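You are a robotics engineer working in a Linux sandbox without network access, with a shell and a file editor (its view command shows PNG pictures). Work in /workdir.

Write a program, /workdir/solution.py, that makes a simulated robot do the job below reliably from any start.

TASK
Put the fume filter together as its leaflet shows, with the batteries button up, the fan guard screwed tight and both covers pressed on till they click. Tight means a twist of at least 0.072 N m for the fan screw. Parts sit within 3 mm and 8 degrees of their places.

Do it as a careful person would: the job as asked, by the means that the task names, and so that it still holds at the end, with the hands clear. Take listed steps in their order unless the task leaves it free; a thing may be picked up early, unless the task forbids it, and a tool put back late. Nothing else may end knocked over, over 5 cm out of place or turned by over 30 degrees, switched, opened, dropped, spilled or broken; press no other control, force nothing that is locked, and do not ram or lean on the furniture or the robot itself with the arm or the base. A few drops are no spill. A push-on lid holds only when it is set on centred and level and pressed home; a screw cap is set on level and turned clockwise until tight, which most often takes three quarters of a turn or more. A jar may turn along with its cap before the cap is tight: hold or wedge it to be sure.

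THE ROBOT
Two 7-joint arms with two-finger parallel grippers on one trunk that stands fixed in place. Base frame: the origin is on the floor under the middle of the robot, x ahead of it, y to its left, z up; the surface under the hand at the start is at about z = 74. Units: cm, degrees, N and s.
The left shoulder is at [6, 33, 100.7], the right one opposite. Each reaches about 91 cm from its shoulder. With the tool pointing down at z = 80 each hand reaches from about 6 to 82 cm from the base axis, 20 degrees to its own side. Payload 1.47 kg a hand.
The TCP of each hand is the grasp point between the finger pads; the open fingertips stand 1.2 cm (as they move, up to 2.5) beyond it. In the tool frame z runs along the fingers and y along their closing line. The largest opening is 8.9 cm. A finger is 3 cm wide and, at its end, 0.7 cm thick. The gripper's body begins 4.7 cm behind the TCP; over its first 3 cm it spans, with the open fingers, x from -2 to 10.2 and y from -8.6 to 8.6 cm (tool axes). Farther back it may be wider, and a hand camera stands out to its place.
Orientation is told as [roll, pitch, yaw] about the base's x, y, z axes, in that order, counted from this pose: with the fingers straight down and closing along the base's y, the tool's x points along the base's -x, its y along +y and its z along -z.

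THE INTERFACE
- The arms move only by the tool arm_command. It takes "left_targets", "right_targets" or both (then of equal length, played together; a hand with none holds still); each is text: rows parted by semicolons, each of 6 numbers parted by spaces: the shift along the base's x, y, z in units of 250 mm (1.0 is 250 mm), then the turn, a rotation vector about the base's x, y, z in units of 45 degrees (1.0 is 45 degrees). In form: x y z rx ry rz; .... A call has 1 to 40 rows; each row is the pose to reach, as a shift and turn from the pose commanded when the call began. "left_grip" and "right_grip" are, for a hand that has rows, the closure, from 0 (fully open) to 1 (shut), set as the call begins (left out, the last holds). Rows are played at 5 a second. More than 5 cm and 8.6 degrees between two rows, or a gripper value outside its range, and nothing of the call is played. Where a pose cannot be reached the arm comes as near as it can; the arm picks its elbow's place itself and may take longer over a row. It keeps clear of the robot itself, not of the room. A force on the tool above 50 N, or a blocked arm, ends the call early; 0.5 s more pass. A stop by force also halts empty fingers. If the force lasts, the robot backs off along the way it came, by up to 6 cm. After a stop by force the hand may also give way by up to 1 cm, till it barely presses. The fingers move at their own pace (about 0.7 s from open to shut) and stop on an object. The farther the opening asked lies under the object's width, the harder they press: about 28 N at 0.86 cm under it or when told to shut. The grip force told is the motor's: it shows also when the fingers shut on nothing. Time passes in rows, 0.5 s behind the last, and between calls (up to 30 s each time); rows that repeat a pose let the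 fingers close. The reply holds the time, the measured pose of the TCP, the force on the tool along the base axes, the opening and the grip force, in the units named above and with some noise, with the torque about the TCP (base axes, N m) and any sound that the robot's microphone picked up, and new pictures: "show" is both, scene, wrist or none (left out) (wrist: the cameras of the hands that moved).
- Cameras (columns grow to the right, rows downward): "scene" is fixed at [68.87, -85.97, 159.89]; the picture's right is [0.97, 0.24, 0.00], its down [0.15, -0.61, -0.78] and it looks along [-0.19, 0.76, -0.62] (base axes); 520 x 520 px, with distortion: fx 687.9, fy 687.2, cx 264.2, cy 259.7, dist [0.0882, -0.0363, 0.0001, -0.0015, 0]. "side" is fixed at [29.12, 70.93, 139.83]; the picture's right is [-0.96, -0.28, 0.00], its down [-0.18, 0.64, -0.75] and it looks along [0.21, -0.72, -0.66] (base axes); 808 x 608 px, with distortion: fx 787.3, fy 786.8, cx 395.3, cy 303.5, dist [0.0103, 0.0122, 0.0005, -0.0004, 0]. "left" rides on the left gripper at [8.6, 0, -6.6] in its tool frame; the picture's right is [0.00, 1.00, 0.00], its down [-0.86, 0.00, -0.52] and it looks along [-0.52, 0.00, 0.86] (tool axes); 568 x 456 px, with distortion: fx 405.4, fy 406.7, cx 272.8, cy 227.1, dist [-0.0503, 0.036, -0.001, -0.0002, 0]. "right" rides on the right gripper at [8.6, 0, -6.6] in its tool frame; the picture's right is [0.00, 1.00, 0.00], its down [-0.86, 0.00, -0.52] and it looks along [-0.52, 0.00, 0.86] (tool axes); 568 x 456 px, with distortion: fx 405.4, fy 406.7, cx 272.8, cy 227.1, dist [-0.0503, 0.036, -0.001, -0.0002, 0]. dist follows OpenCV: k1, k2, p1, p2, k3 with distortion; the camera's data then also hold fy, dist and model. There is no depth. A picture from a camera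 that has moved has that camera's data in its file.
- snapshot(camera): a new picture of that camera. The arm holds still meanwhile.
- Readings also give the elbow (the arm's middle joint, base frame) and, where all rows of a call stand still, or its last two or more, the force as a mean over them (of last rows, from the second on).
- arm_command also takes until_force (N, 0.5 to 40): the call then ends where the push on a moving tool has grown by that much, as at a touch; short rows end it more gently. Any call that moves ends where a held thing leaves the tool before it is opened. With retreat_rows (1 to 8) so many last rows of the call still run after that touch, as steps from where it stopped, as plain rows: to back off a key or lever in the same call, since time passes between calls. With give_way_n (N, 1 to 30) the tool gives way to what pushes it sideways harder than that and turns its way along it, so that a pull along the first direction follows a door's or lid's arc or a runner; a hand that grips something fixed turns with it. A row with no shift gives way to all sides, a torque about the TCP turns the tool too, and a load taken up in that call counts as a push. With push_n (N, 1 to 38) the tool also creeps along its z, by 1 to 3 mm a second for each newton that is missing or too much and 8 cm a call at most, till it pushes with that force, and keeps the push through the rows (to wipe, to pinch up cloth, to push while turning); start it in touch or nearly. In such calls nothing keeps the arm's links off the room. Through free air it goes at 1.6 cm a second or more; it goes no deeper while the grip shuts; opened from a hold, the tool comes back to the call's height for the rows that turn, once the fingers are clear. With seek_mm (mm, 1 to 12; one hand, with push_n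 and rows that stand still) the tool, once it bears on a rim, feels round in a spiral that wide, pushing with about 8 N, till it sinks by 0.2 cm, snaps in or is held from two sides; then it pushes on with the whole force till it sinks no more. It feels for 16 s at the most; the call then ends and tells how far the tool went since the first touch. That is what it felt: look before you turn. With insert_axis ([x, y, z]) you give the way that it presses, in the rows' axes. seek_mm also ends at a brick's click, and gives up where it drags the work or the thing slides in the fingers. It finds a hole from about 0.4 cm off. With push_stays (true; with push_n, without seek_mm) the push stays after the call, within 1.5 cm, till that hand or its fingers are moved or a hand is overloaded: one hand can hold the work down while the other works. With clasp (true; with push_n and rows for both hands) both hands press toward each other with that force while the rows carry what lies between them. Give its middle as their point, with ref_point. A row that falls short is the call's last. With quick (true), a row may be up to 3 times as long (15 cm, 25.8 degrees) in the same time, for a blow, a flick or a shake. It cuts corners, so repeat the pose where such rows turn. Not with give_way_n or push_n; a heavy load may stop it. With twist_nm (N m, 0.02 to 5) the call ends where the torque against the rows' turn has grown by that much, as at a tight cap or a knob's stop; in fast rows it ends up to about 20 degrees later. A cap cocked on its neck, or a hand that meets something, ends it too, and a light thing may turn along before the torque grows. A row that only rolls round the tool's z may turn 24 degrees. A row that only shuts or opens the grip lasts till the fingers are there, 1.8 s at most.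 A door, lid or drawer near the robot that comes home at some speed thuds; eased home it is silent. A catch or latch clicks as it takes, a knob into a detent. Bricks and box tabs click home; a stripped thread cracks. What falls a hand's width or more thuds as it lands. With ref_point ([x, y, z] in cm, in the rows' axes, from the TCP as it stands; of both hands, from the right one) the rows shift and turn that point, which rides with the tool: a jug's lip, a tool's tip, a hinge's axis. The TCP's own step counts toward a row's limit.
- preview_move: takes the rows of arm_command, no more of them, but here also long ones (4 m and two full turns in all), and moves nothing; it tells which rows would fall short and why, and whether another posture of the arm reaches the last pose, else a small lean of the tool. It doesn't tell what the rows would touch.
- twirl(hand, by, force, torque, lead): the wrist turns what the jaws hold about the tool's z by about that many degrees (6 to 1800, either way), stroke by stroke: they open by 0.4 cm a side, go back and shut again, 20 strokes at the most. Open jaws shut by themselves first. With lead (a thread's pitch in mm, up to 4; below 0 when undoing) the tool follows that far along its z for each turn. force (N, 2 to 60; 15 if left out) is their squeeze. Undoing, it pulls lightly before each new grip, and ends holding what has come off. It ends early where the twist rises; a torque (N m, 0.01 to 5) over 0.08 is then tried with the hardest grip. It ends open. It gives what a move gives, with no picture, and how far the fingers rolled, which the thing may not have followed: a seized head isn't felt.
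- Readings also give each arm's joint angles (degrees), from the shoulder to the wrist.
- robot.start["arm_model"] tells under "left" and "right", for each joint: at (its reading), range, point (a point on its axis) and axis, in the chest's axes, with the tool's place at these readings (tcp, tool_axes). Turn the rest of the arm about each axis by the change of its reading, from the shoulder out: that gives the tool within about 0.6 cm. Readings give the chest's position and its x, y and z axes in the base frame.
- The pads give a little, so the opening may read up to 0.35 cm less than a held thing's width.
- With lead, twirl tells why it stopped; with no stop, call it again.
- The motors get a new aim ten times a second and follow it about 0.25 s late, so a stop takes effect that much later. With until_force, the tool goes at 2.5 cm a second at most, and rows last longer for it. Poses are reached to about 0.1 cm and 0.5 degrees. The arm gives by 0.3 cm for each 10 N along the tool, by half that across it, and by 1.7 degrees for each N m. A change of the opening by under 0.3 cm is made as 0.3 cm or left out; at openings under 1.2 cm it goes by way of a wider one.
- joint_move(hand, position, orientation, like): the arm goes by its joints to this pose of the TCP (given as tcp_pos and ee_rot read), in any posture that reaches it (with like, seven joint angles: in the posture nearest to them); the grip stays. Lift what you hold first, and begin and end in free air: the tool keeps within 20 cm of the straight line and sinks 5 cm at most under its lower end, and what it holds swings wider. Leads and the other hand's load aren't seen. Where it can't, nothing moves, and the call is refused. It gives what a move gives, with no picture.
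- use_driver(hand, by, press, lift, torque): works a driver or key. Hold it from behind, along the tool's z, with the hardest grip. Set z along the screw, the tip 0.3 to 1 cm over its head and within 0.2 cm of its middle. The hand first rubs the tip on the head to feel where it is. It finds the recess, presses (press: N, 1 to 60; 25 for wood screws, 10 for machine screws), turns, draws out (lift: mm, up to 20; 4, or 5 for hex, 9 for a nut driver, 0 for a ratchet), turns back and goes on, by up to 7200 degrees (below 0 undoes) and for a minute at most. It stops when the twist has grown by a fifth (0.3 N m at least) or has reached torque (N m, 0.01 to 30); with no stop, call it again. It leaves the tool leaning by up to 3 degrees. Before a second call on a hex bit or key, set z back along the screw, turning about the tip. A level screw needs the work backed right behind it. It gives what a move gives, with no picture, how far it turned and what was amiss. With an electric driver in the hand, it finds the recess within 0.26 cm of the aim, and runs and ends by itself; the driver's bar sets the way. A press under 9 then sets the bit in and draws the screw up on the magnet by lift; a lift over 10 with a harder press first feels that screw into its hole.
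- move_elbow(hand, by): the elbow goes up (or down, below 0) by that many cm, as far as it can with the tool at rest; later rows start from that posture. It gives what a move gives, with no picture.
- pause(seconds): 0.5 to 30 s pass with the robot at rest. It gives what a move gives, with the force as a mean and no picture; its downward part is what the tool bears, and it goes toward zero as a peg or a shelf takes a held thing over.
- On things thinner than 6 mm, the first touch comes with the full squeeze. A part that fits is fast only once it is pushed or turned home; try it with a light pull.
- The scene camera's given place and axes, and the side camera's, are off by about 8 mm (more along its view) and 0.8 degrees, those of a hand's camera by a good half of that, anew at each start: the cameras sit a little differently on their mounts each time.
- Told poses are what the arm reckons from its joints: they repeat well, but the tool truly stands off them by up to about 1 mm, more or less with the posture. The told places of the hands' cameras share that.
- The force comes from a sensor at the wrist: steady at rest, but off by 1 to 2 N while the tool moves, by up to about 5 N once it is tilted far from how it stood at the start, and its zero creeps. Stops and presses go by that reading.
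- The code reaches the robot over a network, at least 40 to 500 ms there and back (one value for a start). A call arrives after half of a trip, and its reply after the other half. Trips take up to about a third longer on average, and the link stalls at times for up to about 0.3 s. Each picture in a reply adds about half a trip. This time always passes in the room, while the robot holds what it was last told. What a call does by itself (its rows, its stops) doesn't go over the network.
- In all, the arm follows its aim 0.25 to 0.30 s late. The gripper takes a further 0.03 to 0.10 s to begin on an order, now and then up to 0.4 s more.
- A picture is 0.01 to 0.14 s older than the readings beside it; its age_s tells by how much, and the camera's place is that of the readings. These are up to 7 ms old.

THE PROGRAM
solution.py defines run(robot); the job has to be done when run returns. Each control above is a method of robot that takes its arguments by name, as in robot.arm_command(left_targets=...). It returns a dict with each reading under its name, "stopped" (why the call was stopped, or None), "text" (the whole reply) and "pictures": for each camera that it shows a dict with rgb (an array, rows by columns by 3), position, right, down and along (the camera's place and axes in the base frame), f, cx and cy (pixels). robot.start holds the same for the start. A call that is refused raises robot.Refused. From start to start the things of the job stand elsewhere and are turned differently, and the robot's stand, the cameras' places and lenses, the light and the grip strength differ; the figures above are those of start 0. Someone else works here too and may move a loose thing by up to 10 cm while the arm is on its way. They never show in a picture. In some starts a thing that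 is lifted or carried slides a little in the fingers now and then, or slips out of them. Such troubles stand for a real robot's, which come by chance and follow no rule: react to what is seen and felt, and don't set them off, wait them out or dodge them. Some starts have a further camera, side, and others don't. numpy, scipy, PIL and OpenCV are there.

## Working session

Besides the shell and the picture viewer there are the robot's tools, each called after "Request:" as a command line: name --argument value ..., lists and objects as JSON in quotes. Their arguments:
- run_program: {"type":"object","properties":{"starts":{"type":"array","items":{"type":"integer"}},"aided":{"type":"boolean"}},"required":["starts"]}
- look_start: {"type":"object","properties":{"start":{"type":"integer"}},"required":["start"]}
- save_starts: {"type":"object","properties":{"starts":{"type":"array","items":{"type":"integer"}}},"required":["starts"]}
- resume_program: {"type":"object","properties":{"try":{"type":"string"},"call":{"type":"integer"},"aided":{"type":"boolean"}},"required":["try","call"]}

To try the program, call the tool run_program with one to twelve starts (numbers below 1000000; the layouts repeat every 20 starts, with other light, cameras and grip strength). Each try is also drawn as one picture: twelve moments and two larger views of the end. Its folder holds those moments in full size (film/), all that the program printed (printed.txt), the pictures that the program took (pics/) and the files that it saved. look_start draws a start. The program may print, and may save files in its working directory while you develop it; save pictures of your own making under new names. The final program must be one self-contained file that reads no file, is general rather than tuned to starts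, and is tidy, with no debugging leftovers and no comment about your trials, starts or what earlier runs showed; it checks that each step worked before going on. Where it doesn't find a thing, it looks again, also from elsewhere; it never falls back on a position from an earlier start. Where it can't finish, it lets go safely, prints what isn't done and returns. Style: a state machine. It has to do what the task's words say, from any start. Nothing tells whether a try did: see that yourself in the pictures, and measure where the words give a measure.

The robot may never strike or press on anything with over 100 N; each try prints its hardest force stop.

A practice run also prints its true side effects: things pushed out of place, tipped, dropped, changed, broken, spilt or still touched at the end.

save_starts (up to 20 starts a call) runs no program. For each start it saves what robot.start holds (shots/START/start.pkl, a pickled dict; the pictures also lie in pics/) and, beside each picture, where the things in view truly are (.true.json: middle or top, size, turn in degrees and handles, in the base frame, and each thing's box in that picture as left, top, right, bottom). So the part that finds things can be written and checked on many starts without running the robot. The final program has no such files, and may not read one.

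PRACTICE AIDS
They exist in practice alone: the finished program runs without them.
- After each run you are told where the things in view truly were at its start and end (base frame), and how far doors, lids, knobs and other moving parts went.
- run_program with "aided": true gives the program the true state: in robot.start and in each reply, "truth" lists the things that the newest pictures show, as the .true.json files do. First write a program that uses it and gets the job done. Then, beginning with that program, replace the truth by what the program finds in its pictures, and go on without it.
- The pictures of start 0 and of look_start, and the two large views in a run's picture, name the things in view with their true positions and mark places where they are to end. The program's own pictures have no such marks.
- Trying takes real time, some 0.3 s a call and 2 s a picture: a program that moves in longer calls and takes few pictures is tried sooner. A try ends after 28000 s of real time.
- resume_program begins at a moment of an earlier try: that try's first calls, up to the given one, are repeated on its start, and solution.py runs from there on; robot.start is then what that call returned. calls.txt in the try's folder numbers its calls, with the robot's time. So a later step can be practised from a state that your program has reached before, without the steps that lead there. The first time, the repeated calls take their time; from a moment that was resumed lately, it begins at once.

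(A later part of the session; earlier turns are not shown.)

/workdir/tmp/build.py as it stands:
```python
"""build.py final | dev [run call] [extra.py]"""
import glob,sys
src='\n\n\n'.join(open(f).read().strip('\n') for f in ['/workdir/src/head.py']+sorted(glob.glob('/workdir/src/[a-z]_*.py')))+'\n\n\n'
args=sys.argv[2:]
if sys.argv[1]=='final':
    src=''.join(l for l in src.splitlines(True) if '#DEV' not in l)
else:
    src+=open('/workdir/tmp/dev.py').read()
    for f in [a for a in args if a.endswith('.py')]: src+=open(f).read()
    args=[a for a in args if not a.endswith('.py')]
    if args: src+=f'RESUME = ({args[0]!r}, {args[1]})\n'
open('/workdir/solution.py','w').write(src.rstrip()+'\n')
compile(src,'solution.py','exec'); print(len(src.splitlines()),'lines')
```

```bash
cd /workdir/src; cat head.py i_job.py
```

```text
"""Puts the fume filter together in the leaflet's order: batteries, dust filter, carbon cartridges,
fan, guard, screws, covers.

The hands' cameras are calibrated on the housing. Parts are found by their colours and placed by
fitting edge models to the pictures. Each one is taken by sight, measured in the fingers, lowered
into its seat by feel and looked at afterwards. The state machine is the class Job at the end.
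"""
import contextlib
import copy
import enum
import functools
import itertools
import math
from dataclasses import dataclass, field, replace

import cv2
import numpy as np
from scipy import ndimage
from scipy.spatial.transform import Rotation


# --------------------------------------------------------------------------- the job

class State(enum.Enum):
    CALIBRATE = enum.auto()
    SURVEY = enum.auto()
    PLAN = enum.auto()
    TAKE = enum.auto()
    DRIVE = enum.auto()
    FIT = enum.auto()
    PRESS = enum.auto()
    CHECK = enum.auto()
    SET_DOWN = enum.auto()
    DRAG = enum.auto()
    LOCATE = enum.auto()
    REVIEW = enum.auto()
    RECOVER = enum.auto()
    FINISH = enum.auto()
    END = enum.auto()


FIRST_LOOKS = ((55, -6, 32), (55, -6, 42), (55, -18, 36), (55, 8, 36), (44, 0, 36))
CALIBRATION_VIEWS = ((90, 31, 28), (0, 0, 20), (90, 0, 18), (90, 31, 19), (180, 15, 20), (270, 0, 18),
                     (0, -15, 22), (180, 35, 22), (90, 50, 20), (225, 20, 20))
SURVEY_ATTITUDES = ((90, 31), (0, 5), (90, 0))
PECKS = 0.13 * np.array([(0, 0), (-1, 0), (1, 0), (-0.3, -1), (0.3, 1), (-2, 0), (2, 0), (-1, 1), (1, -1)])
MOST_SETBACKS = 10             # for each step
SNUG, TIGHTENING = 0.04, 0.11  # N m: by the fingers, and by the driver
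PITCH = 0.8                    # mm
MOST_OFF_AXIS = 0.9            # how far the driver may have slid off the tool's axis
TIGHT_TIP = 2.0                # the height of the driver's tip in a screw that is all the way down


class Job:
    """The state machine: each state is a method that returns the next state."""

    def __init__(self, robot):
        self.robot, self.world = robot, World()
        self.rig = Rig(robot, self.world)
        self.steps = leaflet_steps()
        self.state = State.CALIBRATE
        self.calibrated = False
        self.surveys = self.setbacks = self.redone = 0
        self.survey_due = 3                           # at so many setbacks all is looked over anew
        self.part = self.transfer = self.then = None  # what is being moved, how, and to what end
        self.detour = None                            # the step that stands a screw in the rack
        self.located = None                           # a part that was lost and has just been found again

    @property
    def arm(self):
        return self.rig.arm

    @property
    def step(self):
        return self.detour or next((step for step in self.steps if not step.part), None)

    @property
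    def loose_screws(self):
        return [step for step in self.steps if step.kind is SCREW and not step.tight]

    def planner(self, part, gone=()):
        """A planner for a part, on the bench as it is or as it would be with some other parts gone."""
        world = copy.copy(self.world)
        world.parts = [other for other in world.parts if other not in gone]
        return Planner(world if gone else self.world, part, {hand: arm.aim for hand, arm in self.rig.arms.items()})

    def run(self):
        while self.state is not State.END:
            checkpoint(self)  #DEV
            try:
                self.state = getattr(self, self.state.name.lower())()
            except Exception as trouble:  # whatever goes wrong, the held part is to be put down safely
                isinstance(trouble, Trouble) or note("BUG", __import__("traceback").format_exc())  #DEV
                print(f"{self.state.name.lower()}, {self.step.kind.name if self.step else 'end'}: {trouble}")
                note("TROUBLE", trouble)  #DEV
                self.setbacks += 1
                self.state = State.RECOVER
            if self.setbacks > MOST_SETBACKS and self.state is not State.END:
                self.state = State.FINISH if self.setbacks <= MOST_SETBACKS + 3 else State.END
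        self.report()

    def report(self):
        undone = [step.kind.name for step in self.steps if not step.part]
        undone += ["tightening a screw"] * len(self.loose_screws)
        print("Not done: " + ", ".join(undone) if undone else "The fume filter is put together.")

    # ----- finding things

    def calibrate(self):
        """Finds the housing, and from it how the cameras and fingers of both hands sit."""
        world, rig = self.world, self.rig
        for hand in reversed(HANDS):
            rig.arms[hand].set_opening(OPEN)
            rig.arms[hand].swing(parked(hand))
        rig.arm = rig.arms["right"]
        x, y, away = FIRST_LOOKS[self.setbacks % len(FIRST_LOOKS)]
        self.arm.swing(aimed_at(facing("right", 90, 31), np.array([x, y, DECK]), away))
        housing, match = spot_housing(self.arm.look())
        if match < 0.4:
            raise Trouble("the housing is not seen")
        world.housing, world.leaflet = housing, housing @ shift(0, 13.5, TABLE_TOP) @ turn(X, LEAFLET_SLOPE)
        for hand in HANDS:
            mount = rig.arms[hand].mount = Mount()
            poses = [aimed_at(facing(hand, yaw, pitch), world.housing[:3, 3], away + self.setbacks)
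                     for yaw, pitch, away in CALIBRATION_VIEWS]
            poses = [pose for pose in poses if Space(world, hand).room(pose, OPEN) > 0.3][:6]
            housing = calibrate(rig.views_from(hand, poses), world.housing) if poses else None
            if housing is None:
                raise Trouble("the housing is not seen clearly")
            if hand == "right":
                world.housing = housing
            mount.base = world.housing @ inverse(housing)
        self.calibrated, self.setbacks = True, 0
        return State.SURVEY

    def survey(self):
        """Looks over the whole bench, each time from other places, and takes stock of the loose parts."""
        world, rig, views, self.detour = self.world, self.rig, [], None
        yaw, pitch = SURVEY_ATTITUDES[self.surveys % len(SURVEY_ATTITUDES)]
        end = 30 + 3 * (self.surveys % 4)
        for hand in sorted(HANDS, key=lambda hand: hand != self.arm.hand):
            spots = [(-SIDE[hand] * x, y, BOARD_TOP) for y, xs in ((4, (2, 16, end)), (-13, (end, 16, 2)))
                     for x in xs]
            poses = [rig.outlook(hand, yaw, pitch, spot, 28) for spot in place(world.housing, spots)]
            views += rig.views_from(hand, [pose for pose in poses if pose is not None])
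        if self.surveys:
            world.follow(views)
        elif (foot := spot_leaflet(views, world.housing)) is not None:
            world.leaflet = foot
        self.surveys, self.survey_due, world.obstacles = self.surveys + 1, self.setbacks + 3, Boxes()
        world.parts = [part for part in world.parts if part.fitted
                       or not (part is self.part or Search(world, part.kind, views, part).misses(part.pose))]
        self.part = None
        for kind in KINDS:
            self.take_stock(kind, views)
        if world.loose(self.step.kind) or world.lying_on_housing():
            return State.PLAN
        world.mishaps.clear()
        self.part = Part(self.step.kind, world.housing @ self.step.seat)
        if self.is_seated(self.step, self.part, rig.views_of(self.part.pose[:3, 3])):
            world.parts.append(self.part)
            return State.PRESS if self.part.kind in COVERS else self.step_done()
        self.part = None
        raise Trouble("the part is not found")

    def take_stock(self, kind, views):
        """Finds the parts of a kind in the views; a doubtful or late find is looked at from close by."""
        world, shunned = self.world, []
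        if kind is DRIVER and not any(part.kind is DRIVER for part in world.parts):
            pose, merit = Search(world, kind, views).in_stand()
            note("driver", six(inverse(world.housing) @ pose), merit)  #DEV
            if merit > 0.4:
                world.parts.append(Part(kind, pose))
        thorough = self.surveys > 1 and kind is self.step.kind
        while sum(part.kind is kind for part in world.parts) < kind.count and len(shunned) < 3:
            found = Search(world, kind, views).best(thorough or bool(shunned), shunned)
            if not found or found[1] < 0.15:
                return
            note("found", kind.name, six(inverse(world.housing) @ found[0]), round(found[1], 2))  #DEV
            part = Part(kind, found[0])
            world.parts.append(part)
            if not (self.surveys == 1 and found[1] > 0.5 and world.stands_plainly(part) or self.inspect(part)):
                world.parts.remove(part)
                shunned.append(found[0])

    def inspect(self, part, point=None, away=19):
        """Looks for a part from several sides, round a point or its last known place.
        Returns whether it is found."""
        point = part.pose[:3, 3] if point is None else point
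        seats = [raised(self.world.housing @ step.seat, over) for step in self.steps
                 if step.kind is part.kind and not step.part for over in np.arange(0, step.entry, 1.4)]
        for _ in range(3):
            views = self.rig.views_of(point, away)
            search = Search(self.world, part.kind, views, part)
            hints = [pose for pose in [part.pose] + seats if np.linalg.norm(pose[:3, 3] - point) < 5]
            found = views and search.near(point, hints)
            note("inspect", part.kind.name, found and (six(inverse(self.world.housing) @ found[0]), round(found[1], 2)))  #DEV
            if not found or found[1] < (0.4 if away < 25 else 0.2):
                return False
            part.pose = search.righted(found[0], views)
            for view in views: show(view, part.kind.edges, part.pose, "inspect")  #DEV
            if away < 25 and np.linalg.norm(part.pose[:3, 3] - point) < 1.5 + max(part.kind.size) / 2:
                return True
            point, away = part.pose[:3, 3], 19
        return False

    def locate(self):
        """Finds the part in hand again: in its seat, near its last place, or by a new survey."""
        world, part, step = self.world, self.part, self.step
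        seat = world.housing @ step.seat
        if part.kind is step.kind and distance(part.pose, seat) < 8:
            views = self.rig.views_of(place(seat, part.kind.size[2] / 2 * Z))
            if self.is_seated(step, part, views):
                return State.PRESS if part.kind in COVERS else self.step_done()
        point = np.r_[part.pose[:2, 3], world.floor(part.pose[None, :3, 3], part) + 1]
        if self.inspect(part, point) or self.inspect(part, point, 32):
            self.located = part
            return State.PRESS if step.presses < 2 and self.is_stuck(step, part) else State.PLAN
        return State.SURVEY

    def is_stuck(self, step, part):
        """Whether a part stands upright in a step's seat, well past the rim."""
        pose = inverse(self.world.housing @ step.seat) @ part.pose
        return (part.kind is step.kind and part.kind in INSERTS + COVERS and pose[2, 2] > 0.99
                and np.linalg.norm(pose[:2, 3]) < 0.3 and pose[2, 3] < step.entry - 0.8)

    def is_seated(self, step, part, views):
        """Whether the views show a part in a step's seat; if so, its pose is set to that."""
        if not views:
            return False
        self.world.follow(views)
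        kind, seat = part.kind, self.world.housing @ step.seat
        search = Search(self.world, kind, views, part)
        if step in RACK_STEPS:
            seat, merit = search.in_rack() or (seat, 0.0)
            seated = merit > 0.4
        elif kind is SCREW:
            seated = self.world.has_screw(seat, views)
        elif kind is DRIVER:
            seat, merit = search.in_stand()
            seated = merit > 0.4
            note("seated?", six(inverse(self.world.housing) @ seat), round(merit, 2))  #DEV
        else:
            pose, merit = search.fitted(seat, views, (0.1, 0.1, 0.3, 1.5, 1.5, 1.5))
            off, turned = (0.22, 2.5) if kind in COVERS + (FAN, GUARD) else (0.3, 5)
            seated = (merit > 0.4 and distance(pose, seat) < off and swivel(pose, seat) < turned
                      and not search.is_seen_through(seat))
            note("seated?", six(inverse(seat) @ pose), round(merit, 2)); show(views[0], kind.edges, pose, "seat")  #DEV
        if seated:
            part.pose = seat
        return seated

    def review(self):
        """Sees whether the guard, or else the bare fan, is still in its seat; if not, it is to fit again."""
        stack = [step for step in self.steps if step.kind in (FAN, GUARD) and step.part][-1:]
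        screws = [step for step in self.steps if step.kind is SCREW and step.part]
        views = stack and self.rig.views_of(stack[0].part.pose[:3, 3])
        if not views or any(self.is_seated(step, step.part, views) for step in stack + screws):
            self.world.in_doubt = False
            return State.PLAN
        for step in screws:
            self.take_back(step)
        self.part, stack[0].part = stack[0].part, None
        self.part.fitted, self.world.in_doubt = False, self.part.kind is GUARD
        self.redone += 1
        return State.PLAN if self.inspect(self.part) else State.SURVEY

    def take_back(self, step):
        self.world.parts.remove(step.part)
        step.part, step.tight = None, False
        self.redone += 1

    # ----- moving a part

    def plan(self):
        """Picks a transfer: into the seat, else to a better place, else of a neighbour out of the way.
        What lies on the housing is taken first."""
        self.detour = None
        step, lying = self.step, self.world.lying_on_housing()
        if step is None:
            return State.FINISH
        if self.world.in_doubt and not lying:
            return State.REVIEW
        planners = [self.planner(part) for part in lying[:1] or self.world.loose(step.kind)]
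        if not planners or self.setbacks >= self.survey_due:
            self.part = None
            return State.SURVEY
        self.part, self.transfer = planners[0].part, None
        if self.part.kind is step.kind and (step.kind is DRIVER or not (lying[1:] or self.world.in_doubt)):
            self.plan_step(planners)
        if not self.transfer:
            self.plan_staging(planners)
        if not self.transfer:
            raise Trouble("there is no way to take the part")
        self.part = self.transfer.part
        t = self.transfer; note("plan", self.part.kind.name, t.hand, self.then.name, "rack" * bool(self.detour), "tilt", t.grip and round(t.grip.tilt), "spare" * (t.grip in t.part.kind.spares), "w", t.grip and t.grip.width, round(t.opening, 1), "cost", round(t.cost, 2), six(inverse(self.world.housing) @ t.pose), six(t.goal))  #DEV
        return State.DRAG if self.then is State.DRAG else State.TAKE
< truncated lines 298-333 >
....kind, [view], self.part).track(transfer.pose, [view])
        note("sight", six(shift(*-transfer.pose[:3, 3]) @ pose @ inverse(transfer.pose) @ shift(*transfer.pose[:3, 3])), round(merit, 2)); show(view, self.part.kind.edges, pose, "sight")  #DEV
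        seen = merit > 0.4 and distance(pose, transfer.pose) < slack
        if seen:
            transfer.take = pose @ inverse(transfer.pose) @ transfer.take
            transfer.pose = self.part.pose = pose
        return seen

    def aim_at_holder(self):
        """Corrects the goal by a view from above: the tilted hand will see the rack or the stand edge on."""
        world, rig, hand = self.world, self.rig, self.arm.hand
        point = (world.housing @ self.step.seat)[:3, 3]
        poses = (rig.outlook(hand, yaw, pitch, point, 17) for pitch in (31, 10) for yaw in (90, 45, 135))
        views = rig.views_from(hand, [pose for pose in poses if pose is not None][:1])
        moved = world.holder_shift(self.step, views) if views else None
        if moved is not None:
            self.transfer.goal = inverse(world.housing) @ moved @ world.housing @ self.transfer.goal

    def take(self):
        """Goes to the part by sight, grips it and lifts it."""
        transfer, rig, planner = self.transfer, self.rig, self.planner(self.part)
        rig.use(transfer.hand)
        arm = self.arm
        self.world.mishaps.append(transfer)
        if self.then is State.FIT and self.step.holder and transfer.grip.tilt > 1:
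            self.aim_at_holder()
        arm.set_opening(transfer.opening)
        rig.travel(planner.hover(transfer.take, transfer.opening))
        located, self.located = self.located, None
        if not self.sight(1.0) and self.part is not located:  # something may hide it from here
            raise Trouble("the part is not where it was")
        if planner.room_to_take(transfer.hand, transfer.take, transfer.grip.width, transfer.opening) < 0.08:
            self.setbacks += 0.5
            return State.PLAN
        if arm.feel(raised(transfer.take, 0.5), 4, 1.0):
            raise Trouble("the fingers met something")
        self.sight(0.4)
        if self.part.kind is SCREW and transfer.grip.tilt > 1:  # so low that the fingertips touch what it lies on
            arm.steer(raised(transfer.take, 0.3), 2)
            if arm.feel(raised(arm.aim, -0.6), 2, 0.15):
                transfer.pose = raised(transfer.pose, arm.tool[2, 3] - transfer.take[2, 3])
        else:
            arm.steer(transfer.take, 1, until_force=4)
        note("at take", six(inverse(transfer.take) @ arm.tool))  #DEV
        rig.grasp(transfer)
        self.world.mishaps.clear()
        if self.then is State.DRIVE:  # it is to go back turned as it stands
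            transfer.goal = frame(Z, (inverse(self.world.housing) @ rig.held)[:3, 1], STAND[:3, 3])
        arm.glide(raised(arm.aim, 4.0 if self.part.kind is DRIVER else 3.0), 1.5)
        return self.then

    def set_down(self):
        """Stands the held part on a free place."""
        rig = self.rig
        goal = self.world.housing @ self.transfer.goal
        rig.come_down(rig.carrying(goal, 1.5))
        self.arm.glide(rig.carrying(goal, 0.9), 0.5, until_force=3)
        if rig.lower(goal, 2, beyond=0.9) > (0.8 if rig.hold_seen else 2.5):  # unseen, it may hang askew
            self.world.obstacles += rig.part.kind.boxes.at(goal).grown(1.0)
            raise Trouble("something is in the way")
        rig.release()
        self.setbacks += 0.5
        rig.rise()
        return State.PLAN if self.inspect(self.part) else State.LOCATE

    def drag(self):
        """Drags a part that cannot be gripped where it lies, with the shut fingertips on its top."""
        transfer, rig = self.transfer, self.rig
        way = (self.world.housing @ transfer.goal - transfer.pose)[:3, 3]
        rig.use(transfer.hand)
        arm = self.arm
        self.world.mishaps.append(transfer)
        arm.set_opening(0)
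        rig.travel(self.planner(self.part).hover(transfer.take, 0))
        self.sight(1.0)
        if arm.feel(raised(transfer.take, 0.6), 4, 1.0):
            raise Trouble("the fingers met something")
        arm.feel(raised(transfer.take, -0.6), 2, 0.15)
        arm.play([arm.aim] * 3, push_n=2)
        arm.glide(shift(*way) @ arm.aim, 0.3, push_n=2)
        self.part.pose = shift(*way / 2) @ self.part.pose
        self.setbacks += 0.5
        rig.rise()
        arm.set_opening(OPEN)
        return State.LOCATE

    def aim_point(self, view):
        """The pose at which the held part is to be let go, as a view from over the seat shows it."""
        world, step, load = self.world, self.step, self.rig.load.at(view.tool).grown(0.1)
        if step.holder:
            moved = world.holder_shift(step, [view], self.part, load) if view.tool[2, 2] < -0.98 else None
            return (np.eye(4) if moved is None else moved) @ world.housing @ self.transfer.goal
        world.follow([view], self.part, load)
        goal = world.housing @ self.transfer.goal
        if step.kind is SCREW:
            hole = world.screw_hole(goal, [view], load)
            if hole is None:
                raise Trouble("the guard is not seen in its seat")
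            goal = placed_at(goal, hole - (step.entry + SCREW_TIP) * Z)
        return goal

    def fit(self):
        """Brings the held part over its seat, aims by sight, lowers it by feel and lets go."""
        rig, arm, step = self.rig, self.arm, self.step
        rim = step.entry - step.fall
        for spin in (0, 90, 45):
            view = rig.come_down(rig.carrying(self.world.housing @ self.transfer.goal, rim + 1.0))
            if not rig.hold_seen and step.kind is not DRIVER:  # the driver has no other place to go
                raise Trouble("the part is not seen in the fingers")
            goal = self.aim_point(view)
            if Space(self.world, arm.hand, self.part).room(rig.carrying(goal, step.slack), arm.width) < 0:
                raise Trouble("the part has slid too far in the fingers")
            arm.steer(rig.carrying(goal, rim + 0.25), until_force=4)
            note("aimed", six(shift(*-goal[:3, 3]) @ rig.held @ inverse(goal) @ shift(*goal[:3, 3])))  #DEV
            if rig.held[2, 3] > goal[2, 3] + rim + 1.0:
                raise Trouble("something is in the way")
            arm.sounds = ""
            if self.peck(goal, rim, spin) if step.kind in THIN else self.insert(goal, rim):
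                return self.let_go(goal)
            arm.glide(raised(arm.aim, max(0.3, goal[2, 3] + rim + 1.0 - rig.held[2, 3])), 1.0)
        raise Trouble("the part does not go in")

    def insert(self, goal, rim):
        """Lowers the held part into its seat, feeling round where it is caught. Returns whether it is in."""
        rig, arm, slack = self.rig, self.arm, self.step.slack
        if rig.lower(goal, 3, rim) < slack:
            return True
        arm.look()  #DEV
        sunk = arm.play([arm.aim], push_n=8, seek_mm=2.5)
        note("sought", six(shift(*-goal[:3, 3]) @ rig.held @ inverse(goal) @ shift(*goal[:3, 3])), arm.reading["text"].split("chest axes")[1][70:])  #DEV
        snapped = sunk and self.part.kind in COVERS and rig.held[2, 3] < goal[2, 3] + 0.6
        return snapped or rig.lower(goal, 3, rim) < slack

    def peck(self, goal, rim, spin):
        """Lowers a thin part at one spot after another of a pattern that is turned by spin, till it finds
        its hole: dragged about, it would turn in the fingers. Returns whether it is in."""
        rig, arm = self.rig, self.arm
        ahead = (frame(Z, arm.tool[:3, 1]) @ turn(Z, spin))[:3, :2]
        for spot in PECKS:
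            if spot.any():
                arm.look()  #DEV
                arm.glide(raised(arm.aim, goal[2, 3] + rim + 0.4 - rig.held[2, 3]), 0.5)
                arm.steer(rig.carrying(shift(*ahead @ spot) @ goal, rim + 0.2), 2)
                note("peck", six(shift(*-goal[:3, 3]) @ rig.held @ inverse(goal) @ shift(*goal[:3, 3])))  #DEV
            if rig.lower(goal, 2, rim, -0.1) < self.step.slack:
                return True
        return False

    def let_go(self, goal):
        """Lets go of the part in its seat: a thin one once it bears on something, a cover after a push."""
        rig, arm, kind = self.rig, self.arm, self.part.kind
        if kind in THIN:
            rig.lower(goal, 1.5)
        clicked = kind in COVERS and arm.press((12, 22, 28))
        rig.release()
        if kind is SCREW and not self.detour:
            self.run_down(goal)
        arm.glide(raised(arm.aim, 5), 2.0)
        return self.step_done() if clicked else State.PRESS if kind in COVERS else State.CHECK

    def run_down(self, screw):
        """Turns a screw that stands on its thread with the fingers, till it is snug."""
        arm = self.arm
        head = np.r_[screw[:2, 3], self.part.pose[2, 3] + HEAD]
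        start = frame(-Z, arm.tool[:3, 1], head + (fingertip(0.9) - 0.1) * Z)
        arm.steer(start, 2)
        tell(self.robot, arm, "before")  #DEV
        arm.call("twirl", hand=arm.hand, by=1800, lead=PITCH, torque=SNUG)
        arm.commanded = arm.told
        tell(self.robot, arm, "twirl")  #DEV

    def press(self):
        """Presses a part that has not gone home yet, with the shut fingers on its middle."""
        rig, arm, step = self.rig, self.arm, self.step
        top = place(self.world.housing @ step.seat, step.kind.size[2] / 2 * Z)
        pose = placed_at(facing(arm.hand, 90), top + fingertip(0) * Z)
        step.presses += 1
        rig.rise()
        arm.set_opening(0)
        rig.travel(raised(pose, 4))
        arm.sounds = ""
        pushes = (20, 30, 38) if step.kind in COVERS else (8,)
        home = arm.feel(raised(pose, -0.6), 3) and (arm.press(pushes) or arm.tool[2, 3] - pose[2, 3] < 0.15)
        arm.glide(raised(pose, 6), 2.0)
        arm.set_opening(OPEN)
        if not home:
            raise Trouble("the part does not go home")
        return self.step_done() if step.kind in COVERS else State.CHECK

    def check(self):
        """Sees whether the part that was let go is in its seat."""
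        if not self.is_seated(self.step, self.part, [self.arm.look()]):
            raise Trouble("the part is not seen in its seat")
        return self.step_done()

    def step_done(self):
        if self.detour:
            self.setbacks += 0.5
        elif self.part.kind is DRIVER and self.loose_screws:
            self.setbacks += 1
            for step in self.loose_screws:
                if not self.is_seated(step, step.part, self.rig.views_of(step.part.pose[:3, 3])):
                    self.take_back(step)
        else:
            self.part.pose = self.world.housing @ self.step.seat
            self.part.fitted, self.step.part = True, self.part
            self.setbacks, self.survey_due = self.redone, self.redone + 3
        self.part = self.transfer = None
        return State.PLAN

    # ----- screws

    def drive(self):
        """Tightens the screws with the driver in the hand; it then goes back into its stand."""
        self.then = State.FIT
        for step in self.loose_screws:
            for _ in range(4):
                if step.tight or not self.aim_driver(step.part.pose):
                    break
                step.tight = self.turn_screw()
        return self.then

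    def aim_driver(self, screw):
        """Sets the driver's tip over the head of the screw at a pose. Returns whether that could be done."""
        rig, arm, world, planner = self.rig, self.arm, self.world, self.planner(self.part)
        head = place(screw, -SCREW_TIP * Z)
        hover = planner.pointing(arm.hand, head + 2.1 * Z, rig.hold)
        if hover is None:
            return False
        view = rig.come_down(hover)
        if not rig.hold_seen or angle_between(rig.hold[:3, 2], -Z) > 4.5:
            return False
        load = rig.load.at(view.tool).grown(0.1)
        world.follow([view], self.part, load)
        hole = world.screw_hole(screw, [view], load)
        if hole is None:
            return False
        pose = planner.pointing(arm.hand, np.r_[hole[:2], head[2] + 0.7], rig.hold)
        note("driver hold", six(rig.hold @ turn(X, 180)))  #DEV
        if pose is None or abs(rig.hold[0, 3]) > MOST_OFF_AXIS:
            return False
        arm.steer(pose, until_force=4)
        return True

    def turn_screw(self):
        """Drives the screw under the driver's tip. Returns whether it ends all the way down and tight."""
        rig, arm = self.rig, self.arm
        start, slack = arm.aim, arm.read("wrist_torque")[2]
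        stopped = arm.call("use_driver", hand=arm.hand, by=3600, press=10, lift=4, torque=TIGHTENING)
        arm.commanded = arm.told
        note(arm.reading["text"].split("chest axes")[1][70:], "tip", place(inverse(self.world.housing) @ rig.held, DRIVER_TIP * Z))  #DEV
        down = abs(place(rig.held, DRIVER_TIP * Z)[2] - self.world.level(TIGHT_TIP)) < 0.3
        arm.unwind(slack)  # a bit that is twisted in the recess would lift the housing along
        for _ in range(3):
            arm.glide(raised(arm.aim, 0.25), 0.1, 2)
        rig.rise(4)
        arm.swing(within_reach(arm.hand, placed_at(start, arm.aim[:3, 3])))
        return down and "twist has grown" in (stopped or "")

    # ----- setbacks and the end

    def recover(self):
        """Sets a held part down for a new grip, where that can be done; else looks for the part again."""
        rig = self.rig
        if not self.calibrated:
            return State.CALIBRATE
        self.world.in_doubt |= self.step is not None and self.step.kind is GUARD
        if rig.part and not self.arm.gripped:
            rig.lose()
        rig.rise()
        if not rig.part:
            self.arm.set_opening(OPEN)
            return State.LOCATE if self.part else State.PLAN
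        self.transfer.take, self.transfer.pose = self.arm.tool, rig.held
        planner, step = self.planner(rig.part), self.next_step(rig.part)
        if step in RACK_STEPS and self.then is State.FIT and not self.detour:  # it goes back where it stood
            if transfer := planner.putting(self.transfer, planner.seats(step)):
                self.transfer, self.detour = transfer, step
                return State.FIT
        if rig.part.kind is not DRIVER and (transfer := planner.relief(self.transfer, step)):
            self.transfer, self.then, self.detour = transfer, State.SET_DOWN, None
        return self.then

    def finish(self):
        """Lets go of what is still held, where it bears on something, and takes the hand aside."""
        rig = self.rig
        if rig.part and self.arm.gripped:
            self.arm.feel(raised(self.arm.aim, self.world.level(TABLE_TOP) - rig.held[2, 3]), 3, 1.0)
            rig.release()
        rig.part = None
        if self.calibrated:
            rig.rise()
            rig.travel(parked(self.arm.hand))
        return State.END


def run(robot):
    Job(robot).run()
```

```bash
cd /workdir/tmp; python3 build.py final; python3 tidy.py; awk 'length>120' ../solution.py | wc -l; cp ../solution.py ../bak/solution_final_0205.py; cp -r ../src ../bak/src_30_0205; diff ../bak/solution_final_2320.py ../solution.py; free -g; nproc
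```

```text
2823 lines
unused ['_', 'check', 'drag', 'drive', 'finish', 'locate', 'plan', 'recover', 'review', 'set_down', 'shiny', 'survey', 'yellow']
undefined set()
[]
0
0
843,847c843,847
< def opening_edges(top, *rings):
<     """The openings in the top of the fan or its guard."""
<     edges = Edges.ring(top * Z, 2.1, 1)
<     for radius, dark in rings:
<         edges += Edges.ring(top * Z, radius, dark)
---
> def opening_edges(level, grille=None, normal=Z):
>     """The openings at a level of the fan or its guard, and the rings of a grille at its level."""
>     edges = Edges.ring(level * Z, 2.1, 1, normal)
>     for radius, dark in ((1.73, -1), (1.5, 1), (1.17, -1), (0.95, 1)) if grille else ():
>         edges += Edges.ring(grille * Z, radius, dark, normal)
849c849
<         edges += Edges.ring(np.array([0, side * SCREW_Y, top]), 0.305, 1)
---
>         edges += Edges.ring(np.array([0, side * SCREW_Y, level]), 0.305, 1, normal)
866c866,868
<             opening_edges(0.45, (1.73, -1), (1.5, 1), (1.17, -1), (0.95, 1)))
---
>             opening_edges(0.45, 0.45) + opening_edges(0.08, 0.22, -Z))
> GUARD.tell = Edges.rectangle(-0.45 * Z, 5.09, 6.89, 1, -Z)
> GUARD.edges += GUARD.tell
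1320c1322
<             leans = (22, 45, 68) + (112, 135) * (kind in (SCREW, DRIVER))
---
>             leans = (22, 45, 68) + (112, 135) * (kind in (SCREW, DRIVER, GUARD)) + (158,) * (kind is GUARD)
1323c1325
<             rests = kind.rests[:2 if kind.is_round else 3]
---
>             rests = kind.rests[:2 if kind.is_round else 4 if kind is GUARD else 3]
1325c1327
<         whole = leaning or kind in (SCREW, DRIVER)
---
>         whole = leaning or kind in (SCREW, DRIVER, GUARD)
1465a1468,1474
>     def struts(self, pose, views):
>         """Above zero where the views show the underside of a fan at a pose: four struts hide its orange blades."""
>         spokes = place(pose, np.multiply.outer(np.linspace(1.15, 1.85, 8), compass(32)) - FAN.size[2] / 2 * Z)
>         blades = sum((view.sample(view.project(spokes), view.shades.orange * view.free).sum(0) for view in views
>                       if unit(view.eye - pose[:3, 3]) @ pose[:3, 2] < -0.4), np.zeros(32))
>         return 2 * blades.mean() - 5 * blades[4::8].mean()
> 
1467c1476
<         """The pose or its turn upside down, whichever the telling edges bear out better."""
---
>         """The pose or its turn upside down, whichever the telling marks bear out better."""
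1470,1471c1479,1481
<             return fit.support(1.5) - 0.4 * fit.count + candidate[2, 2]
<         flips = [] if self.kind in (SCREW, DRIVER) else [pose @ UPSIDE_DOWN]
---
>             marks = self.struts(candidate, views) if self.kind is FAN else fit.support(1.5) - 0.4 * fit.count
>             return marks + candidate[2, 2]
>         flips = [] if self.kind in THIN else [pose @ UPSIDE_DOWN]
1767a1778,1781
>     def seats(self, step):
>         """The poses in which the part may be let go at a step's seat."""
>         return [self.world.housing @ raised(step.seat, step.fall) @ spin for spin in self.kind.turns if spin[2, 2] > 0]
> 
1770,1771c1784
<         goal = self.world.housing @ raised(step.seat, step.fall)
<         goals = [goal @ spin for spin in self.kind.turns if spin[2, 2] > 0]
---
>         goals = self.seats(step)
1773c1786
<                                [grip for grip in self.kind.grips if grip.fits], goal, step.floor)
---
>                                [grip for grip in self.kind.grips if grip.fits], goals[0], step.floor)
1849a1863,1870
>     def relief(self, transfer, step):
>         """The transfer that holds the part, with a free place as its goal; or None. A screw that cannot be
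>         laid down is stood on its tip aslant, and falls over."""
>         places = itertools.chain.from_iterable(self.placings(step, rest) for rest in self.kind.rests)
>         slants = (self.turned(spot, turn(Y, lean)) for lean in (25, -25) for spot in self.spots(FLAT))
>         return first(self.putting(transfer, goals)
>                      for goals in itertools.chain(places, slants if self.kind is SCREW else ()))
> 
2145,2146c2166,2169
<         """The best fit of the held screw, moved only in the ways that the camera can tell."""
<         from_above, head, found = abs(self.hold[2, 2]) > 0.98, guess @ shift(z=HEAD), []
---
>         """The best fit of the held screw, moved only in the ways that the camera can tell. It starts from
>         close steps round the square hold: the glint on the shank draws a fit that starts farther off."""
>         tool, from_above, found = views[-1].tool, abs(guess[:3, 2] @ views[-1].tool[:3, 2]) > 0.98, []
>         head = tool @ squared(SCREW, inverse(tool) @ guess) @ shift(z=HEAD)
2148c2171
<         for lean, along in itertools.product((0, -6, 6, -12, 12), (0, -0.2, 0.2)):
---
>         for lean, along in itertools.product(range(-9, 10, 3), (0, -0.2, 0.2)):
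2151c2174
<             found.append((fit.share_within(1.3) - 0.004 * abs(lean) - 0.4 * abs(along), fit))
---
>             found.append((fit.share_within(1.3) - 0.6 * abs(fit.pose[:3, 2] @ tool[:3, 1]) - 0.4 * abs(along), fit))
2353c2376
<         """Finds the parts of a kind in the views; a doubtful find is looked at from close by."""
---
>         """Finds the parts of a kind in the views; a doubtful or late find is looked at from close by."""
2366c2389
<             if not (found[1] > 0.5 and world.stands_plainly(part) or self.inspect(part)):
---
>             if not (self.surveys == 1 and found[1] > 0.5 and world.stands_plainly(part) or self.inspect(part)):
2615c2638
<         for _ in range(3):
---
>         for spin in (0, 90, 45):
2626c2649
<             if (self.peck if step.kind in THIN else self.insert)(goal, rim):
---
>             if self.peck(goal, rim, spin) if step.kind in THIN else self.insert(goal, rim):
2640,2642c2663,2665
<     def peck(self, goal, rim):
<         """Lowers a thin part at one spot after another, till it finds its hole: dragged about, it would
<         turn in the fingers. Returns whether it is in."""
---
>     def peck(self, goal, rim, spin):
>         """Lowers a thin part at one spot after another of a pattern that is turned by spin, till it finds
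>         its hole: dragged about, it would turn in the fingers. Returns whether it is in."""
2644c2667
<         ahead = frame(Z, arm.tool[:3, 1])[:3, :2]
---
>         ahead = (frame(Z, arm.tool[:3, 1]) @ turn(Z, spin))[:3, :2]
2777,2781c2800,2803
<             self.detour, self.transfer.goal = step, placed_at(self.transfer.goal, step.seat[:3, 3] + step.fall * Z)
<             return State.FIT
<         transfer = first(planner.putting(self.transfer, goals) for rest in rig.part.kind.rests
<                          if rig.part.kind is not DRIVER for goals in planner.placings(step, rest))
<         if transfer:
---
>             if transfer := planner.putting(self.transfer, planner.seats(step)):
>                 self.transfer, self.detour = transfer, step
>                 return State.FIT
>         if rig.part.kind is not DRIVER and (transfer := planner.relief(self.transfer, step)):
               total        used        free      shared  buff/cache   available
Mem:               3           0           3           0           0           3
Swap:              0           0           0
2
```

Request:
run_program --starts '[81,83,85,86,90,91,148,149]'

```text
start 81: the program ran to its end; ended at 1196 s after 564 calls; force stops 0; side effects: none; picture: runs/062_start81/film.png
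truly, at the start (base frame, cm): green battery middle [72.3, 7.1, 77.5], turned 41.0 degrees; green battery middle [47.2, 9.7, 77.5], turned -119.0 degrees; yellow dust filter middle [55.5, 29.0, 77.5], turned -90.0 degrees; carbon cartridge middle [39.6, 29.0, 77.5], turned -118.0 degrees; carbon cartridge middle [44.2, -6.3, 77.5], turned -141.0 degrees; filter fan middle [68.5, -13.7, 75.6], turned 99.0 degrees; fan guard middle [73.3, -26.6, 75.2], turned -17.0 degrees; fan screw middle [58.6, -14.5, 75.2], turned -97.0 degrees; fan screw middle [54.6, -1.3, 75.2], turned -73.0 degrees; green battery cover middle [69.9, 28.2, 76.1], turned -19.0 degrees; blue cartridge cover middle [42.3, 20.7, 76.1], turned 142.0 degrees; stubby screwdriver middle [52.0, -23.6, 79.7], turned 95.0 degrees; fume filter parts board middle [56.0, 2.5, 75.9], turned -90.0 degrees; fume filter housing middle [61.5, 2.5, 76.9], turned -90.0 degrees
truly, at the end (base frame, cm): green battery middle [60.3, 9.9, 77.9], turned 31.0 degrees; green battery middle [62.7, 9.9, 77.9], turned -129.0 degrees; yellow dust filter middle [61.4, 6.9, 77.9], turned -90.0 degrees; carbon cartridge middle [61.5, 5.0, 77.9], turned -90.0 degrees; carbon cartridge middle [61.5, 2.8, 77.9], turned -90.0 degrees; filter fan middle [61.5, -3.0, 79.2], turned 90.0 degrees; fan guard middle [61.5, -2.9, 79.8], turned -90.0 degrees; fan screw middle [64.2, -3.0, 79.4], turned -22.0 degrees; fan screw middle [58.8, -3.0, 79.4], turned 127.0 degrees; green battery cover middle [61.5, 9.9, 79.7], turned -90.0 degrees; blue cartridge cover middle [61.5, 4.6, 79.7], turned 90.0 degrees; folded teal t-shirt middle [57.6, 54.1, 76.9], turned -89.0 degrees; stubby screwdriver middle [52.0, -23.8, 79.7], turned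 94.0 degrees
The fume filter is put together.

start 83: the program ran to its end; ended at 1089 s after 566 calls; force stops 0; side effects: none; picture: runs/062_start83/film.png
truly, at the start (base frame, cm): green battery middle [44.0, -7.0, 77.5], turned -85.0 degrees; green battery middle [64.3, -1.0, 77.5], turned -99.0 degrees; yellow dust filter middle [50.5, 24.0, 77.5], turned -90.0 degrees; carbon cartridge middle [64.3, 15.4, 77.5], turned 136.0 degrees; carbon cartridge middle [63.9, 4.2, 77.5], turned 143.0 degrees; filter fan middle [44.8, 0.3, 75.6], turned 147.0 degrees; fan guard middle [59.1, -30.4, 75.3], turned 14.0 degrees; fan screw middle [66.1, -21.8, 75.2], turned 0.0 degrees; fan screw middle [57.6, 9.6, 75.2], turned 39.0 degrees; green battery cover middle [60.5, 25.0, 76.1], turned -90.0 degrees; blue cartridge cover middle [35.2, 19.2, 76.1], turned -143.0 degrees; stubby screwdriver middle [47.0, -28.6, 79.7], turned 95.0 degrees; fume filter parts board middle [51.0, -2.5, 75.9], turned -90.0 degrees; fume filter housing middle [56.5, -2.5, 76.9], turned -90.0 degrees; folded teal t-shirt middle [52.6, 49.1, 76.9], turned -89.0 degrees; folded teal t-shirt middle [54.3, 49.6, 74.9], turned -91.0 degrees
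truly, at the end (base frame, cm): green battery middle [57.7, 5.1, 77.9], turned -89.0 degrees; green battery middle [55.3, 5.1, 77.9], turned 168.0 degrees; yellow dust filter middle [56.4, 2.1, 77.9], turned -90.0 degrees; carbon cartridge middle [56.4, 0.2, 77.9], turned 90.0 degrees; carbon cartridge middle [56.5, -2.0, 77.9], turned 90.0 degrees; filter fan middle [56.4, -7.8, 79.2], turned 91.0 degrees; fan guard middle [56.4, -7.8, 79.8], turned 91.0 degrees; fan screw middle [59.2, -7.8, 79.4], turned 93.0 degrees; fan screw middle [53.8, -7.8, 79.4], turned -28.0 degrees; green battery cover middle [56.4, 5.1, 79.7], turned -90.0 degrees; blue cartridge cover middle [56.4, -0.2, 79.7], turned -90.0 degrees; folded teal t-shirt middle [52.6, 49.1, 76.9], turned -89.0 degrees; stubby screwdriver middle [47.1, -28.7, 79.7], turned 107.0 degrees; folded teal t-shirt middle [54.3, 49.6, 74.9], turned -91.0 degrees
take, screw: the fingers missed the part
The fume filter is put together.

start 85: the program ran to its end; ended at 1435 s after 751 calls; force stops 0; side effects: none; picture: runs/062_start85/film.png
truly, at the start (base frame, cm): green battery middle [36.1, 10.5, 74.9], turned -90.0 degrees; green battery middle [42.7, 28.6, 77.5], turned 99.0 degrees; yellow dust filter middle [55.5, 29.0, 77.5], turned -90.0 degrees; carbon cartridge middle [52.6, 20.6, 77.5], turned 71.0 degrees; carbon cartridge middle [69.3, 17.6, 77.5], turned 94.0 degrees; filter fan middle [67.6, -14.6, 75.6], turned -168.0 degrees; fan guard middle [64.6, -29.6, 75.3], turned -114.0 degrees; fan screw middle [54.8, 6.5, 75.2], turned -121.0 degrees; fan screw middle [46.6, 6.3, 75.2], turned -126.0 degrees; green battery cover middle [66.9, 27.7, 76.1], turned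 -94.0 degrees; blue cartridge cover middle [40.8, 20.3, 76.1], turned -174.0 degrees; stubby screwdriver middle [52.0, -23.7, 79.7], turned 95.0 degrees; fume filter parts board middle [56.0, 2.5, 75.9], turned -90.0 degrees; fume filter housing middle [61.5, 2.5, 76.9], turned -90.0 degrees; folded teal t-shirt middle [57.7, 54.1, 76.9], turned -89.0 degrees
truly, at the end (base frame, cm): green battery middle [60.3, 10.0, 77.9], turned -56.0 degrees; green battery middle [62.7, 10.0, 77.9], turned 89.0 degrees; yellow dust filter middle [61.5, 7.0, 77.9], turned -90.0 degrees; carbon cartridge middle [61.5, 2.9, 77.9], turned 90.0 degrees; carbon cartridge middle [61.5, 5.1, 77.9], turned 90.0 degrees; filter fan middle [61.5, -2.8, 79.2], turned 90.0 degrees; fan guard middle [61.5, -2.8, 79.8], turned -90.0 degrees; fan screw middle [58.8, -2.9, 79.4], turned 99.0 degrees; fan screw middle [64.2, -2.9, 79.4], turned 65.0 degrees; green battery cover middle [61.5, 10.0, 79.7], turned -90.0 degrees; blue cartridge cover middle [61.5, 4.7, 79.7], turned 90.0 degrees; folded teal t-shirt middle [57.7, 54.1, 76.9], turned -89.0 degrees; folded teal t-shirt middle [59.4, 54.6, 74.9], turned -91.0 degrees; stubby screwdriver middle [52.1, -23.5, 79.7], turned 106.0 degrees
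fit, battery: the part has left the fingers
take, fan: the fingers missed the part
take, screw: the part is not where it was
fit, screw: the part has left the fingers
The fume filter is put together.

start 86: the program ran to its end; ended at 1304 s after 560 calls; force stops 0; side effects: none; picture: runs/062_start86/film.png
truly, at the start (base frame, cm): green battery middle [44.4, 22.9, 77.5], turned -177.0 degrees; green battery middle [70.9, -5.1, 77.5], turned -30.0 degrees; yellow dust filter middle [55.5, 29.0, 77.5], turned -90.0 degrees; carbon cartridge middle [45.7, 4.0, 77.5], turned 179.0 degrees; carbon cartridge middle [71.7, 12.4, 77.5], turned 123.0 degrees; filter fan middle [43.8, -6.1, 75.6], turned -76.0 degrees; fan guard middle [71.9, -25.3, 75.3], turned -103.0 degrees; fan screw middle [53.1, 2.1, 75.2], turned -164.0 degrees; fan screw middle [39.9, 4.7, 75.1], turned 127.0 degrees; green battery cover middle [71.1, 20.0, 76.1], turned -174.0 degrees; blue cartridge cover middle [44.7, 12.8, 76.1], turned -38.0 degrees; stubby screwdriver middle [52.0, -23.7, 79.7], turned 95.0 degrees; fume filter parts board middle [56.0, 2.5, 75.9], turned -90.0 degrees; fume filter housing middle [61.5, 2.5, 76.9], turned -90.0 degrees; folded teal t-shirt middle [57.7, 54.1, 76.9], turned -89.0 degrees; folded teal t-shirt middle [59.4, 54.6, 74.9], turned -91.0 degrees
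truly, at the end (base frame, cm): green battery middle [62.7, 9.9, 77.9], turned -179.0 degrees; green battery middle [60.3, 9.9, 77.9], turned 34.0 degrees; yellow dust filter middle [61.5, 6.9, 77.9], turned -90.0 degrees; carbon cartridge middle [61.5, 2.8, 77.9], turned 90.0 degrees; carbon cartridge middle [61.5, 5.0, 77.9], turned 90.0 degrees; filter fan middle [61.5, -3.0, 79.2], turned -89.0 degrees; fan guard middle [61.5, -3.0, 79.8], turned -89.0 degrees; fan screw middle [58.8, -3.0, 79.4], turned -23.0 degrees; fan screw middle [64.2, -3.0, 79.4], turned -70.0 degrees; green battery cover middle [61.5, 9.9, 79.7], turned -90.0 degrees; blue cartridge cover middle [61.5, 4.6, 79.7], turned -90.0 degrees; folded teal t-shirt middle [57.7, 54.1, 76.9], turned -89.0 degrees; folded teal t-shirt middle [59.4, 54.6, 74.9], turned -91.0 degrees; stubby screwdriver middle [52.0, -23.8, 79.7], turned 104.0 degrees
take, screw: the fingers missed the part
The fume filter is put together.

start 90: the program ran to its end; ended at 1317 s after 675 calls; force stops 0; side effects: none; picture: runs/062_start90/film.png
truly, at the start (base frame, cm): green battery middle [40.8, -13.7, 77.5], turned 9.0 degrees; green battery middle [37.5, -2.6, 77.5], turned -9.0 degrees; yellow dust filter middle [50.5, 19.0, 77.5], turned -90.0 degrees; carbon cartridge middle [37.5, 3.2, 77.5], turned -99.0 degrees; carbon cartridge middle [41.3, -6.6, 77.5], turned 160.0 degrees; filter fan middle [39.9, -21.0, 75.6], turned 28.0 degrees; fan guard middle [55.1, -40.4, 75.3], turned -16.0 degrees; fan screw middle [41.1, -27.0, 75.2], turned 148.0 degrees; fan screw middle [66.5, -21.1, 75.2], turned 52.0 degrees; green battery cover middle [45.6, 8.0, 76.1], turned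 -142.0 degrees; blue cartridge cover middle [56.7, 8.8, 76.1], turned -96.0 degrees; stubby screwdriver middle [47.0, -33.6, 79.7], turned 95.0 degrees; fume filter parts board middle [51.0, -7.5, 75.9], turned -90.0 degrees; fume filter housing middle [56.5, -7.5, 76.9], turned -90.0 degrees; fume filter leaflet middle [79.7, -6.3, 87.3], turned -89.0 degrees
truly, at the end (base frame, cm): green battery middle [57.7, -0.1, 77.9], turned 6.0 degrees; green battery middle [55.3, -0.1, 77.9], turned -81.0 degrees; yellow dust filter middle [56.5, -3.1, 77.9], turned -90.0 degrees; carbon cartridge middle [56.5, -5.0, 77.9], turned -90.0 degrees; carbon cartridge middle [56.5, -7.2, 77.9], turned -90.0 degrees; filter fan middle [56.5, -13.0, 79.2], turned -90.0 degrees; fan guard middle [56.4, -13.0, 79.8], turned -90.0 degrees; fan screw middle [53.8, -13.0, 79.4], turned 93.0 degrees; fan screw middle [59.2, -13.0, 79.4], turned -30.0 degrees; green battery cover middle [56.5, -0.1, 79.7], turned -90.0 degrees; blue cartridge cover middle [56.5, -5.4, 79.7], turned -90.0 degrees; stubby screwdriver middle [47.1, -33.5, 79.7], turned 102.0 degrees; folded teal t-shirt middle [52.6, 44.1, 76.9], turned -89.0 degrees; folded teal t-shirt middle [54.4, 44.6, 74.9], turned -91.0 degrees
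fit, carbon cartridge: the part has left the fingers
fit, screw: the part has left the fingers
The fume filter is put together.

start 91: the program ran to its end; ended at 1238 s after 585 calls; force stops 0; side effects: none; picture: runs/062_start91/film.png
truly, at the start (base frame, cm): green battery middle [48.6, 16.1, 77.5], turned -5.0 degrees; green battery middle [51.5, 20.3, 77.5], turned 160.0 degrees; yellow dust filter middle [60.5, 34.0, 77.5], turned -90.0 degrees; carbon cartridge middle [69.2, 34.9, 77.5], turned 156.0 degrees; carbon cartridge middle [56.1, 13.9, 77.5], turned 121.0 degrees; filter fan middle [69.3, -12.1, 75.6], turned 91.0 degrees; fan guard middle [73.9, -24.4, 75.3], turned 164.0 degrees; fan screw middle [53.4, 25.6, 75.2], turned 126.0 degrees; fan screw middle [68.3, -7.2, 75.2], turned 3.0 degrees; green battery cover middle [51.4, 33.3, 76.1], turned 45.0 degrees; blue cartridge cover middle [56.9, 5.4, 76.1], turned 85.0 degrees; stubby screwdriver middle [57.0, -18.6, 79.7], turned 95.0 degrees; fume filter parts board middle [61.0, 7.5, 75.9], turned -90.0 degrees; fume filter housing middle [66.5, 7.5, 76.9], turned -90.0 degrees
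truly, at the end (base frame, cm): green battery middle [67.6, 14.9, 77.9], turned -15.0 degrees; green battery middle [65.2, 14.9, 77.9], turned -85.0 degrees; yellow dust filter middle [66.4, 11.9, 77.9], turned -90.0 degrees; carbon cartridge middle [66.4, 7.8, 77.9], turned 90.0 degrees; carbon cartridge middle [66.4, 10.0, 77.9], turned 90.0 degrees; filter fan middle [66.5, 2.0, 79.2], turned 92.0 degrees; fan guard middle [66.4, 2.0, 79.8], turned -88.0 degrees; fan screw middle [69.2, 2.0, 79.4], turned -79.0 degrees; fan screw middle [63.8, 2.0, 79.4], turned 112.0 degrees; green battery cover middle [66.4, 14.9, 79.7], turned 90.0 degrees; blue cartridge cover middle [66.4, 9.6, 79.7], turned 91.0 degrees
take, screw: the fingers missed the part
The fume filter is put together.

start 148: the program ran to its end; ended at 1434 s after 710 calls; force stops 0; side effects: none; picture: runs/062_start148/film.png
truly, at the start (base frame, cm): green battery middle [39.8, 13.4, 77.5], turned 3.0 degrees; green battery middle [60.2, 13.0, 77.5], turned -71.0 degrees; yellow dust filter middle [45.5, 24.0, 77.5], turned -90.0 degrees; carbon cartridge middle [32.3, 6.6, 77.5], turned -3.0 degrees; carbon cartridge middle [62.1, -3.5, 77.5], turned 162.0 degrees; filter fan middle [52.6, -16.5, 75.6], turned 88.0 degrees; fan guard middle [54.6, -36.4, 75.2], turned 54.0 degrees; fan screw middle [36.5, -17.3, 75.2], turned 81.0 degrees; fan screw middle [51.5, -24.8, 75.2], turned 46.0 degrees; green battery cover middle [45.5, 15.7, 76.1], turned 6.0 degrees; blue cartridge cover middle [34.6, -1.7, 76.1], turned 45.0 degrees; stubby screwdriver middle [42.0, -28.7, 79.7], turned 95.0 degrees; fume filter housing middle [51.5, -2.5, 76.9], turned -90.0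 degrees; fume filter parts board middle [46.0, -2.5, 75.9], turned -90.0 degrees; fume filter leaflet middle [75.0, -2.5, 87.3], turned -90.0 degrees; folded teal t-shirt middle [47.6, 49.1, 76.9], turned -89.0 degrees
truly, at the end (base frame, cm): green battery middle [50.2, 4.9, 77.9], turned 34.0 degrees; green battery middle [52.7, 4.9, 77.9], turned -65.0 degrees; yellow dust filter middle [51.5, 1.9, 77.9], turned -90.0 degrees; carbon cartridge middle [51.5, -2.2, 77.9], turned -90.0 degrees; carbon cartridge middle [51.5, 0.0, 77.9], turned 90.0 degrees; filter fan middle [51.4, -8.0, 79.2], turned 91.0 degrees; fan guard middle [51.4, -8.0, 79.8], turned 91.0 degrees; fan screw middle [48.7, -8.0, 79.4], turned -180.0 degrees; fan screw middle [54.1, -8.0, 79.4], turned 167.0 degrees; green battery cover middle [51.4, 4.9, 79.7], turned 90.0 degrees; blue cartridge cover middle [51.4, -0.4, 79.7], turned 90.0 degrees; folded teal t-shirt middle [47.6, 49.1, 76.9], turned -89.0 degrees; stubby screwdriver middle [41.8, -28.8, 79.7], turned 78.0 degrees; folded teal t-shirt middle [49.3, 49.6, 74.9], turned -91.0 degrees
take, battery: the part has left the fingers
fit, fan: the part has left the fingers
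The fume filter is put together.

start 149: the program ran to its end; ended at 1103 s after 539 calls; force stops 0; side effects: none; picture: runs/062_start149/film.png
truly, at the start (base frame, cm): green battery middle [41.9, 9.8, 77.5], turned -111.0 degrees; green battery middle [61.6, 27.0, 77.5], turned 136.0 degrees; yellow dust filter middle [45.5, 34.0, 77.5], turned -90.0 degrees; carbon cartridge middle [43.9, 27.1, 77.5], turned 38.0 degrees; carbon cartridge middle [33.8, 28.6, 77.5], turned 153.0 degrees; filter fan middle [32.2, -7.2, 75.6], turned 0.0 degrees; fan guard middle [54.0, -24.7, 75.3], turned -168.0 degrees; fan screw middle [46.5, -7.9, 75.2], turned -39.0 degrees; fan screw middle [34.3, -0.6, 75.2], turned 130.0 degrees; green battery cover middle [32.3, 36.2, 76.1], turned 55.0 degrees; blue cartridge cover middle [31.2, 12.7, 76.1], turned 150.0 degrees; stubby screwdriver middle [42.0, -18.7, 79.7], turned 95.0 degrees; fume filter housing middle [51.5, 7.5, 76.9], turned -90.0 degrees; fume filter parts board middle [46.0, 7.5, 75.9], turned -90.0 degrees
truly, at the end (base frame, cm): green battery middle [52.7, 15.0, 77.9], turned -101.0 degrees; green battery middle [50.3, 15.0, 77.9], turned -99.0 degrees; yellow dust filter middle [51.5, 11.9, 77.9], turned 90.0 degrees; carbon cartridge middle [51.5, 10.0, 77.9], turned 90.0 degrees; carbon cartridge middle [51.5, 7.8, 77.9], turned 90.0 degrees; filter fan middle [51.5, 2.0, 79.2], turned -89.0 degrees; fan guard middle [51.5, 2.0, 79.8], turned -89.0 degrees; fan screw middle [48.8, 2.0, 79.4], turned 3.0 degrees; fan screw middle [54.2, 2.0, 79.4], turned 123.0 degrees; green battery cover middle [51.5, 14.9, 79.7], turned 90.0 degrees; blue cartridge cover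 middle [51.5, 9.6, 79.7], turned 90.0 degrees; folded teal t-shirt middle [47.6, 59.1, 76.9], turned -89.0 degrees; folded teal t-shirt middle [49.3, 59.6, 74.9], turned -91.0 degrees; stubby screwdriver middle [42.0, -18.6, 79.7], turned 95.0 degrees
The fume filter is put together.
```

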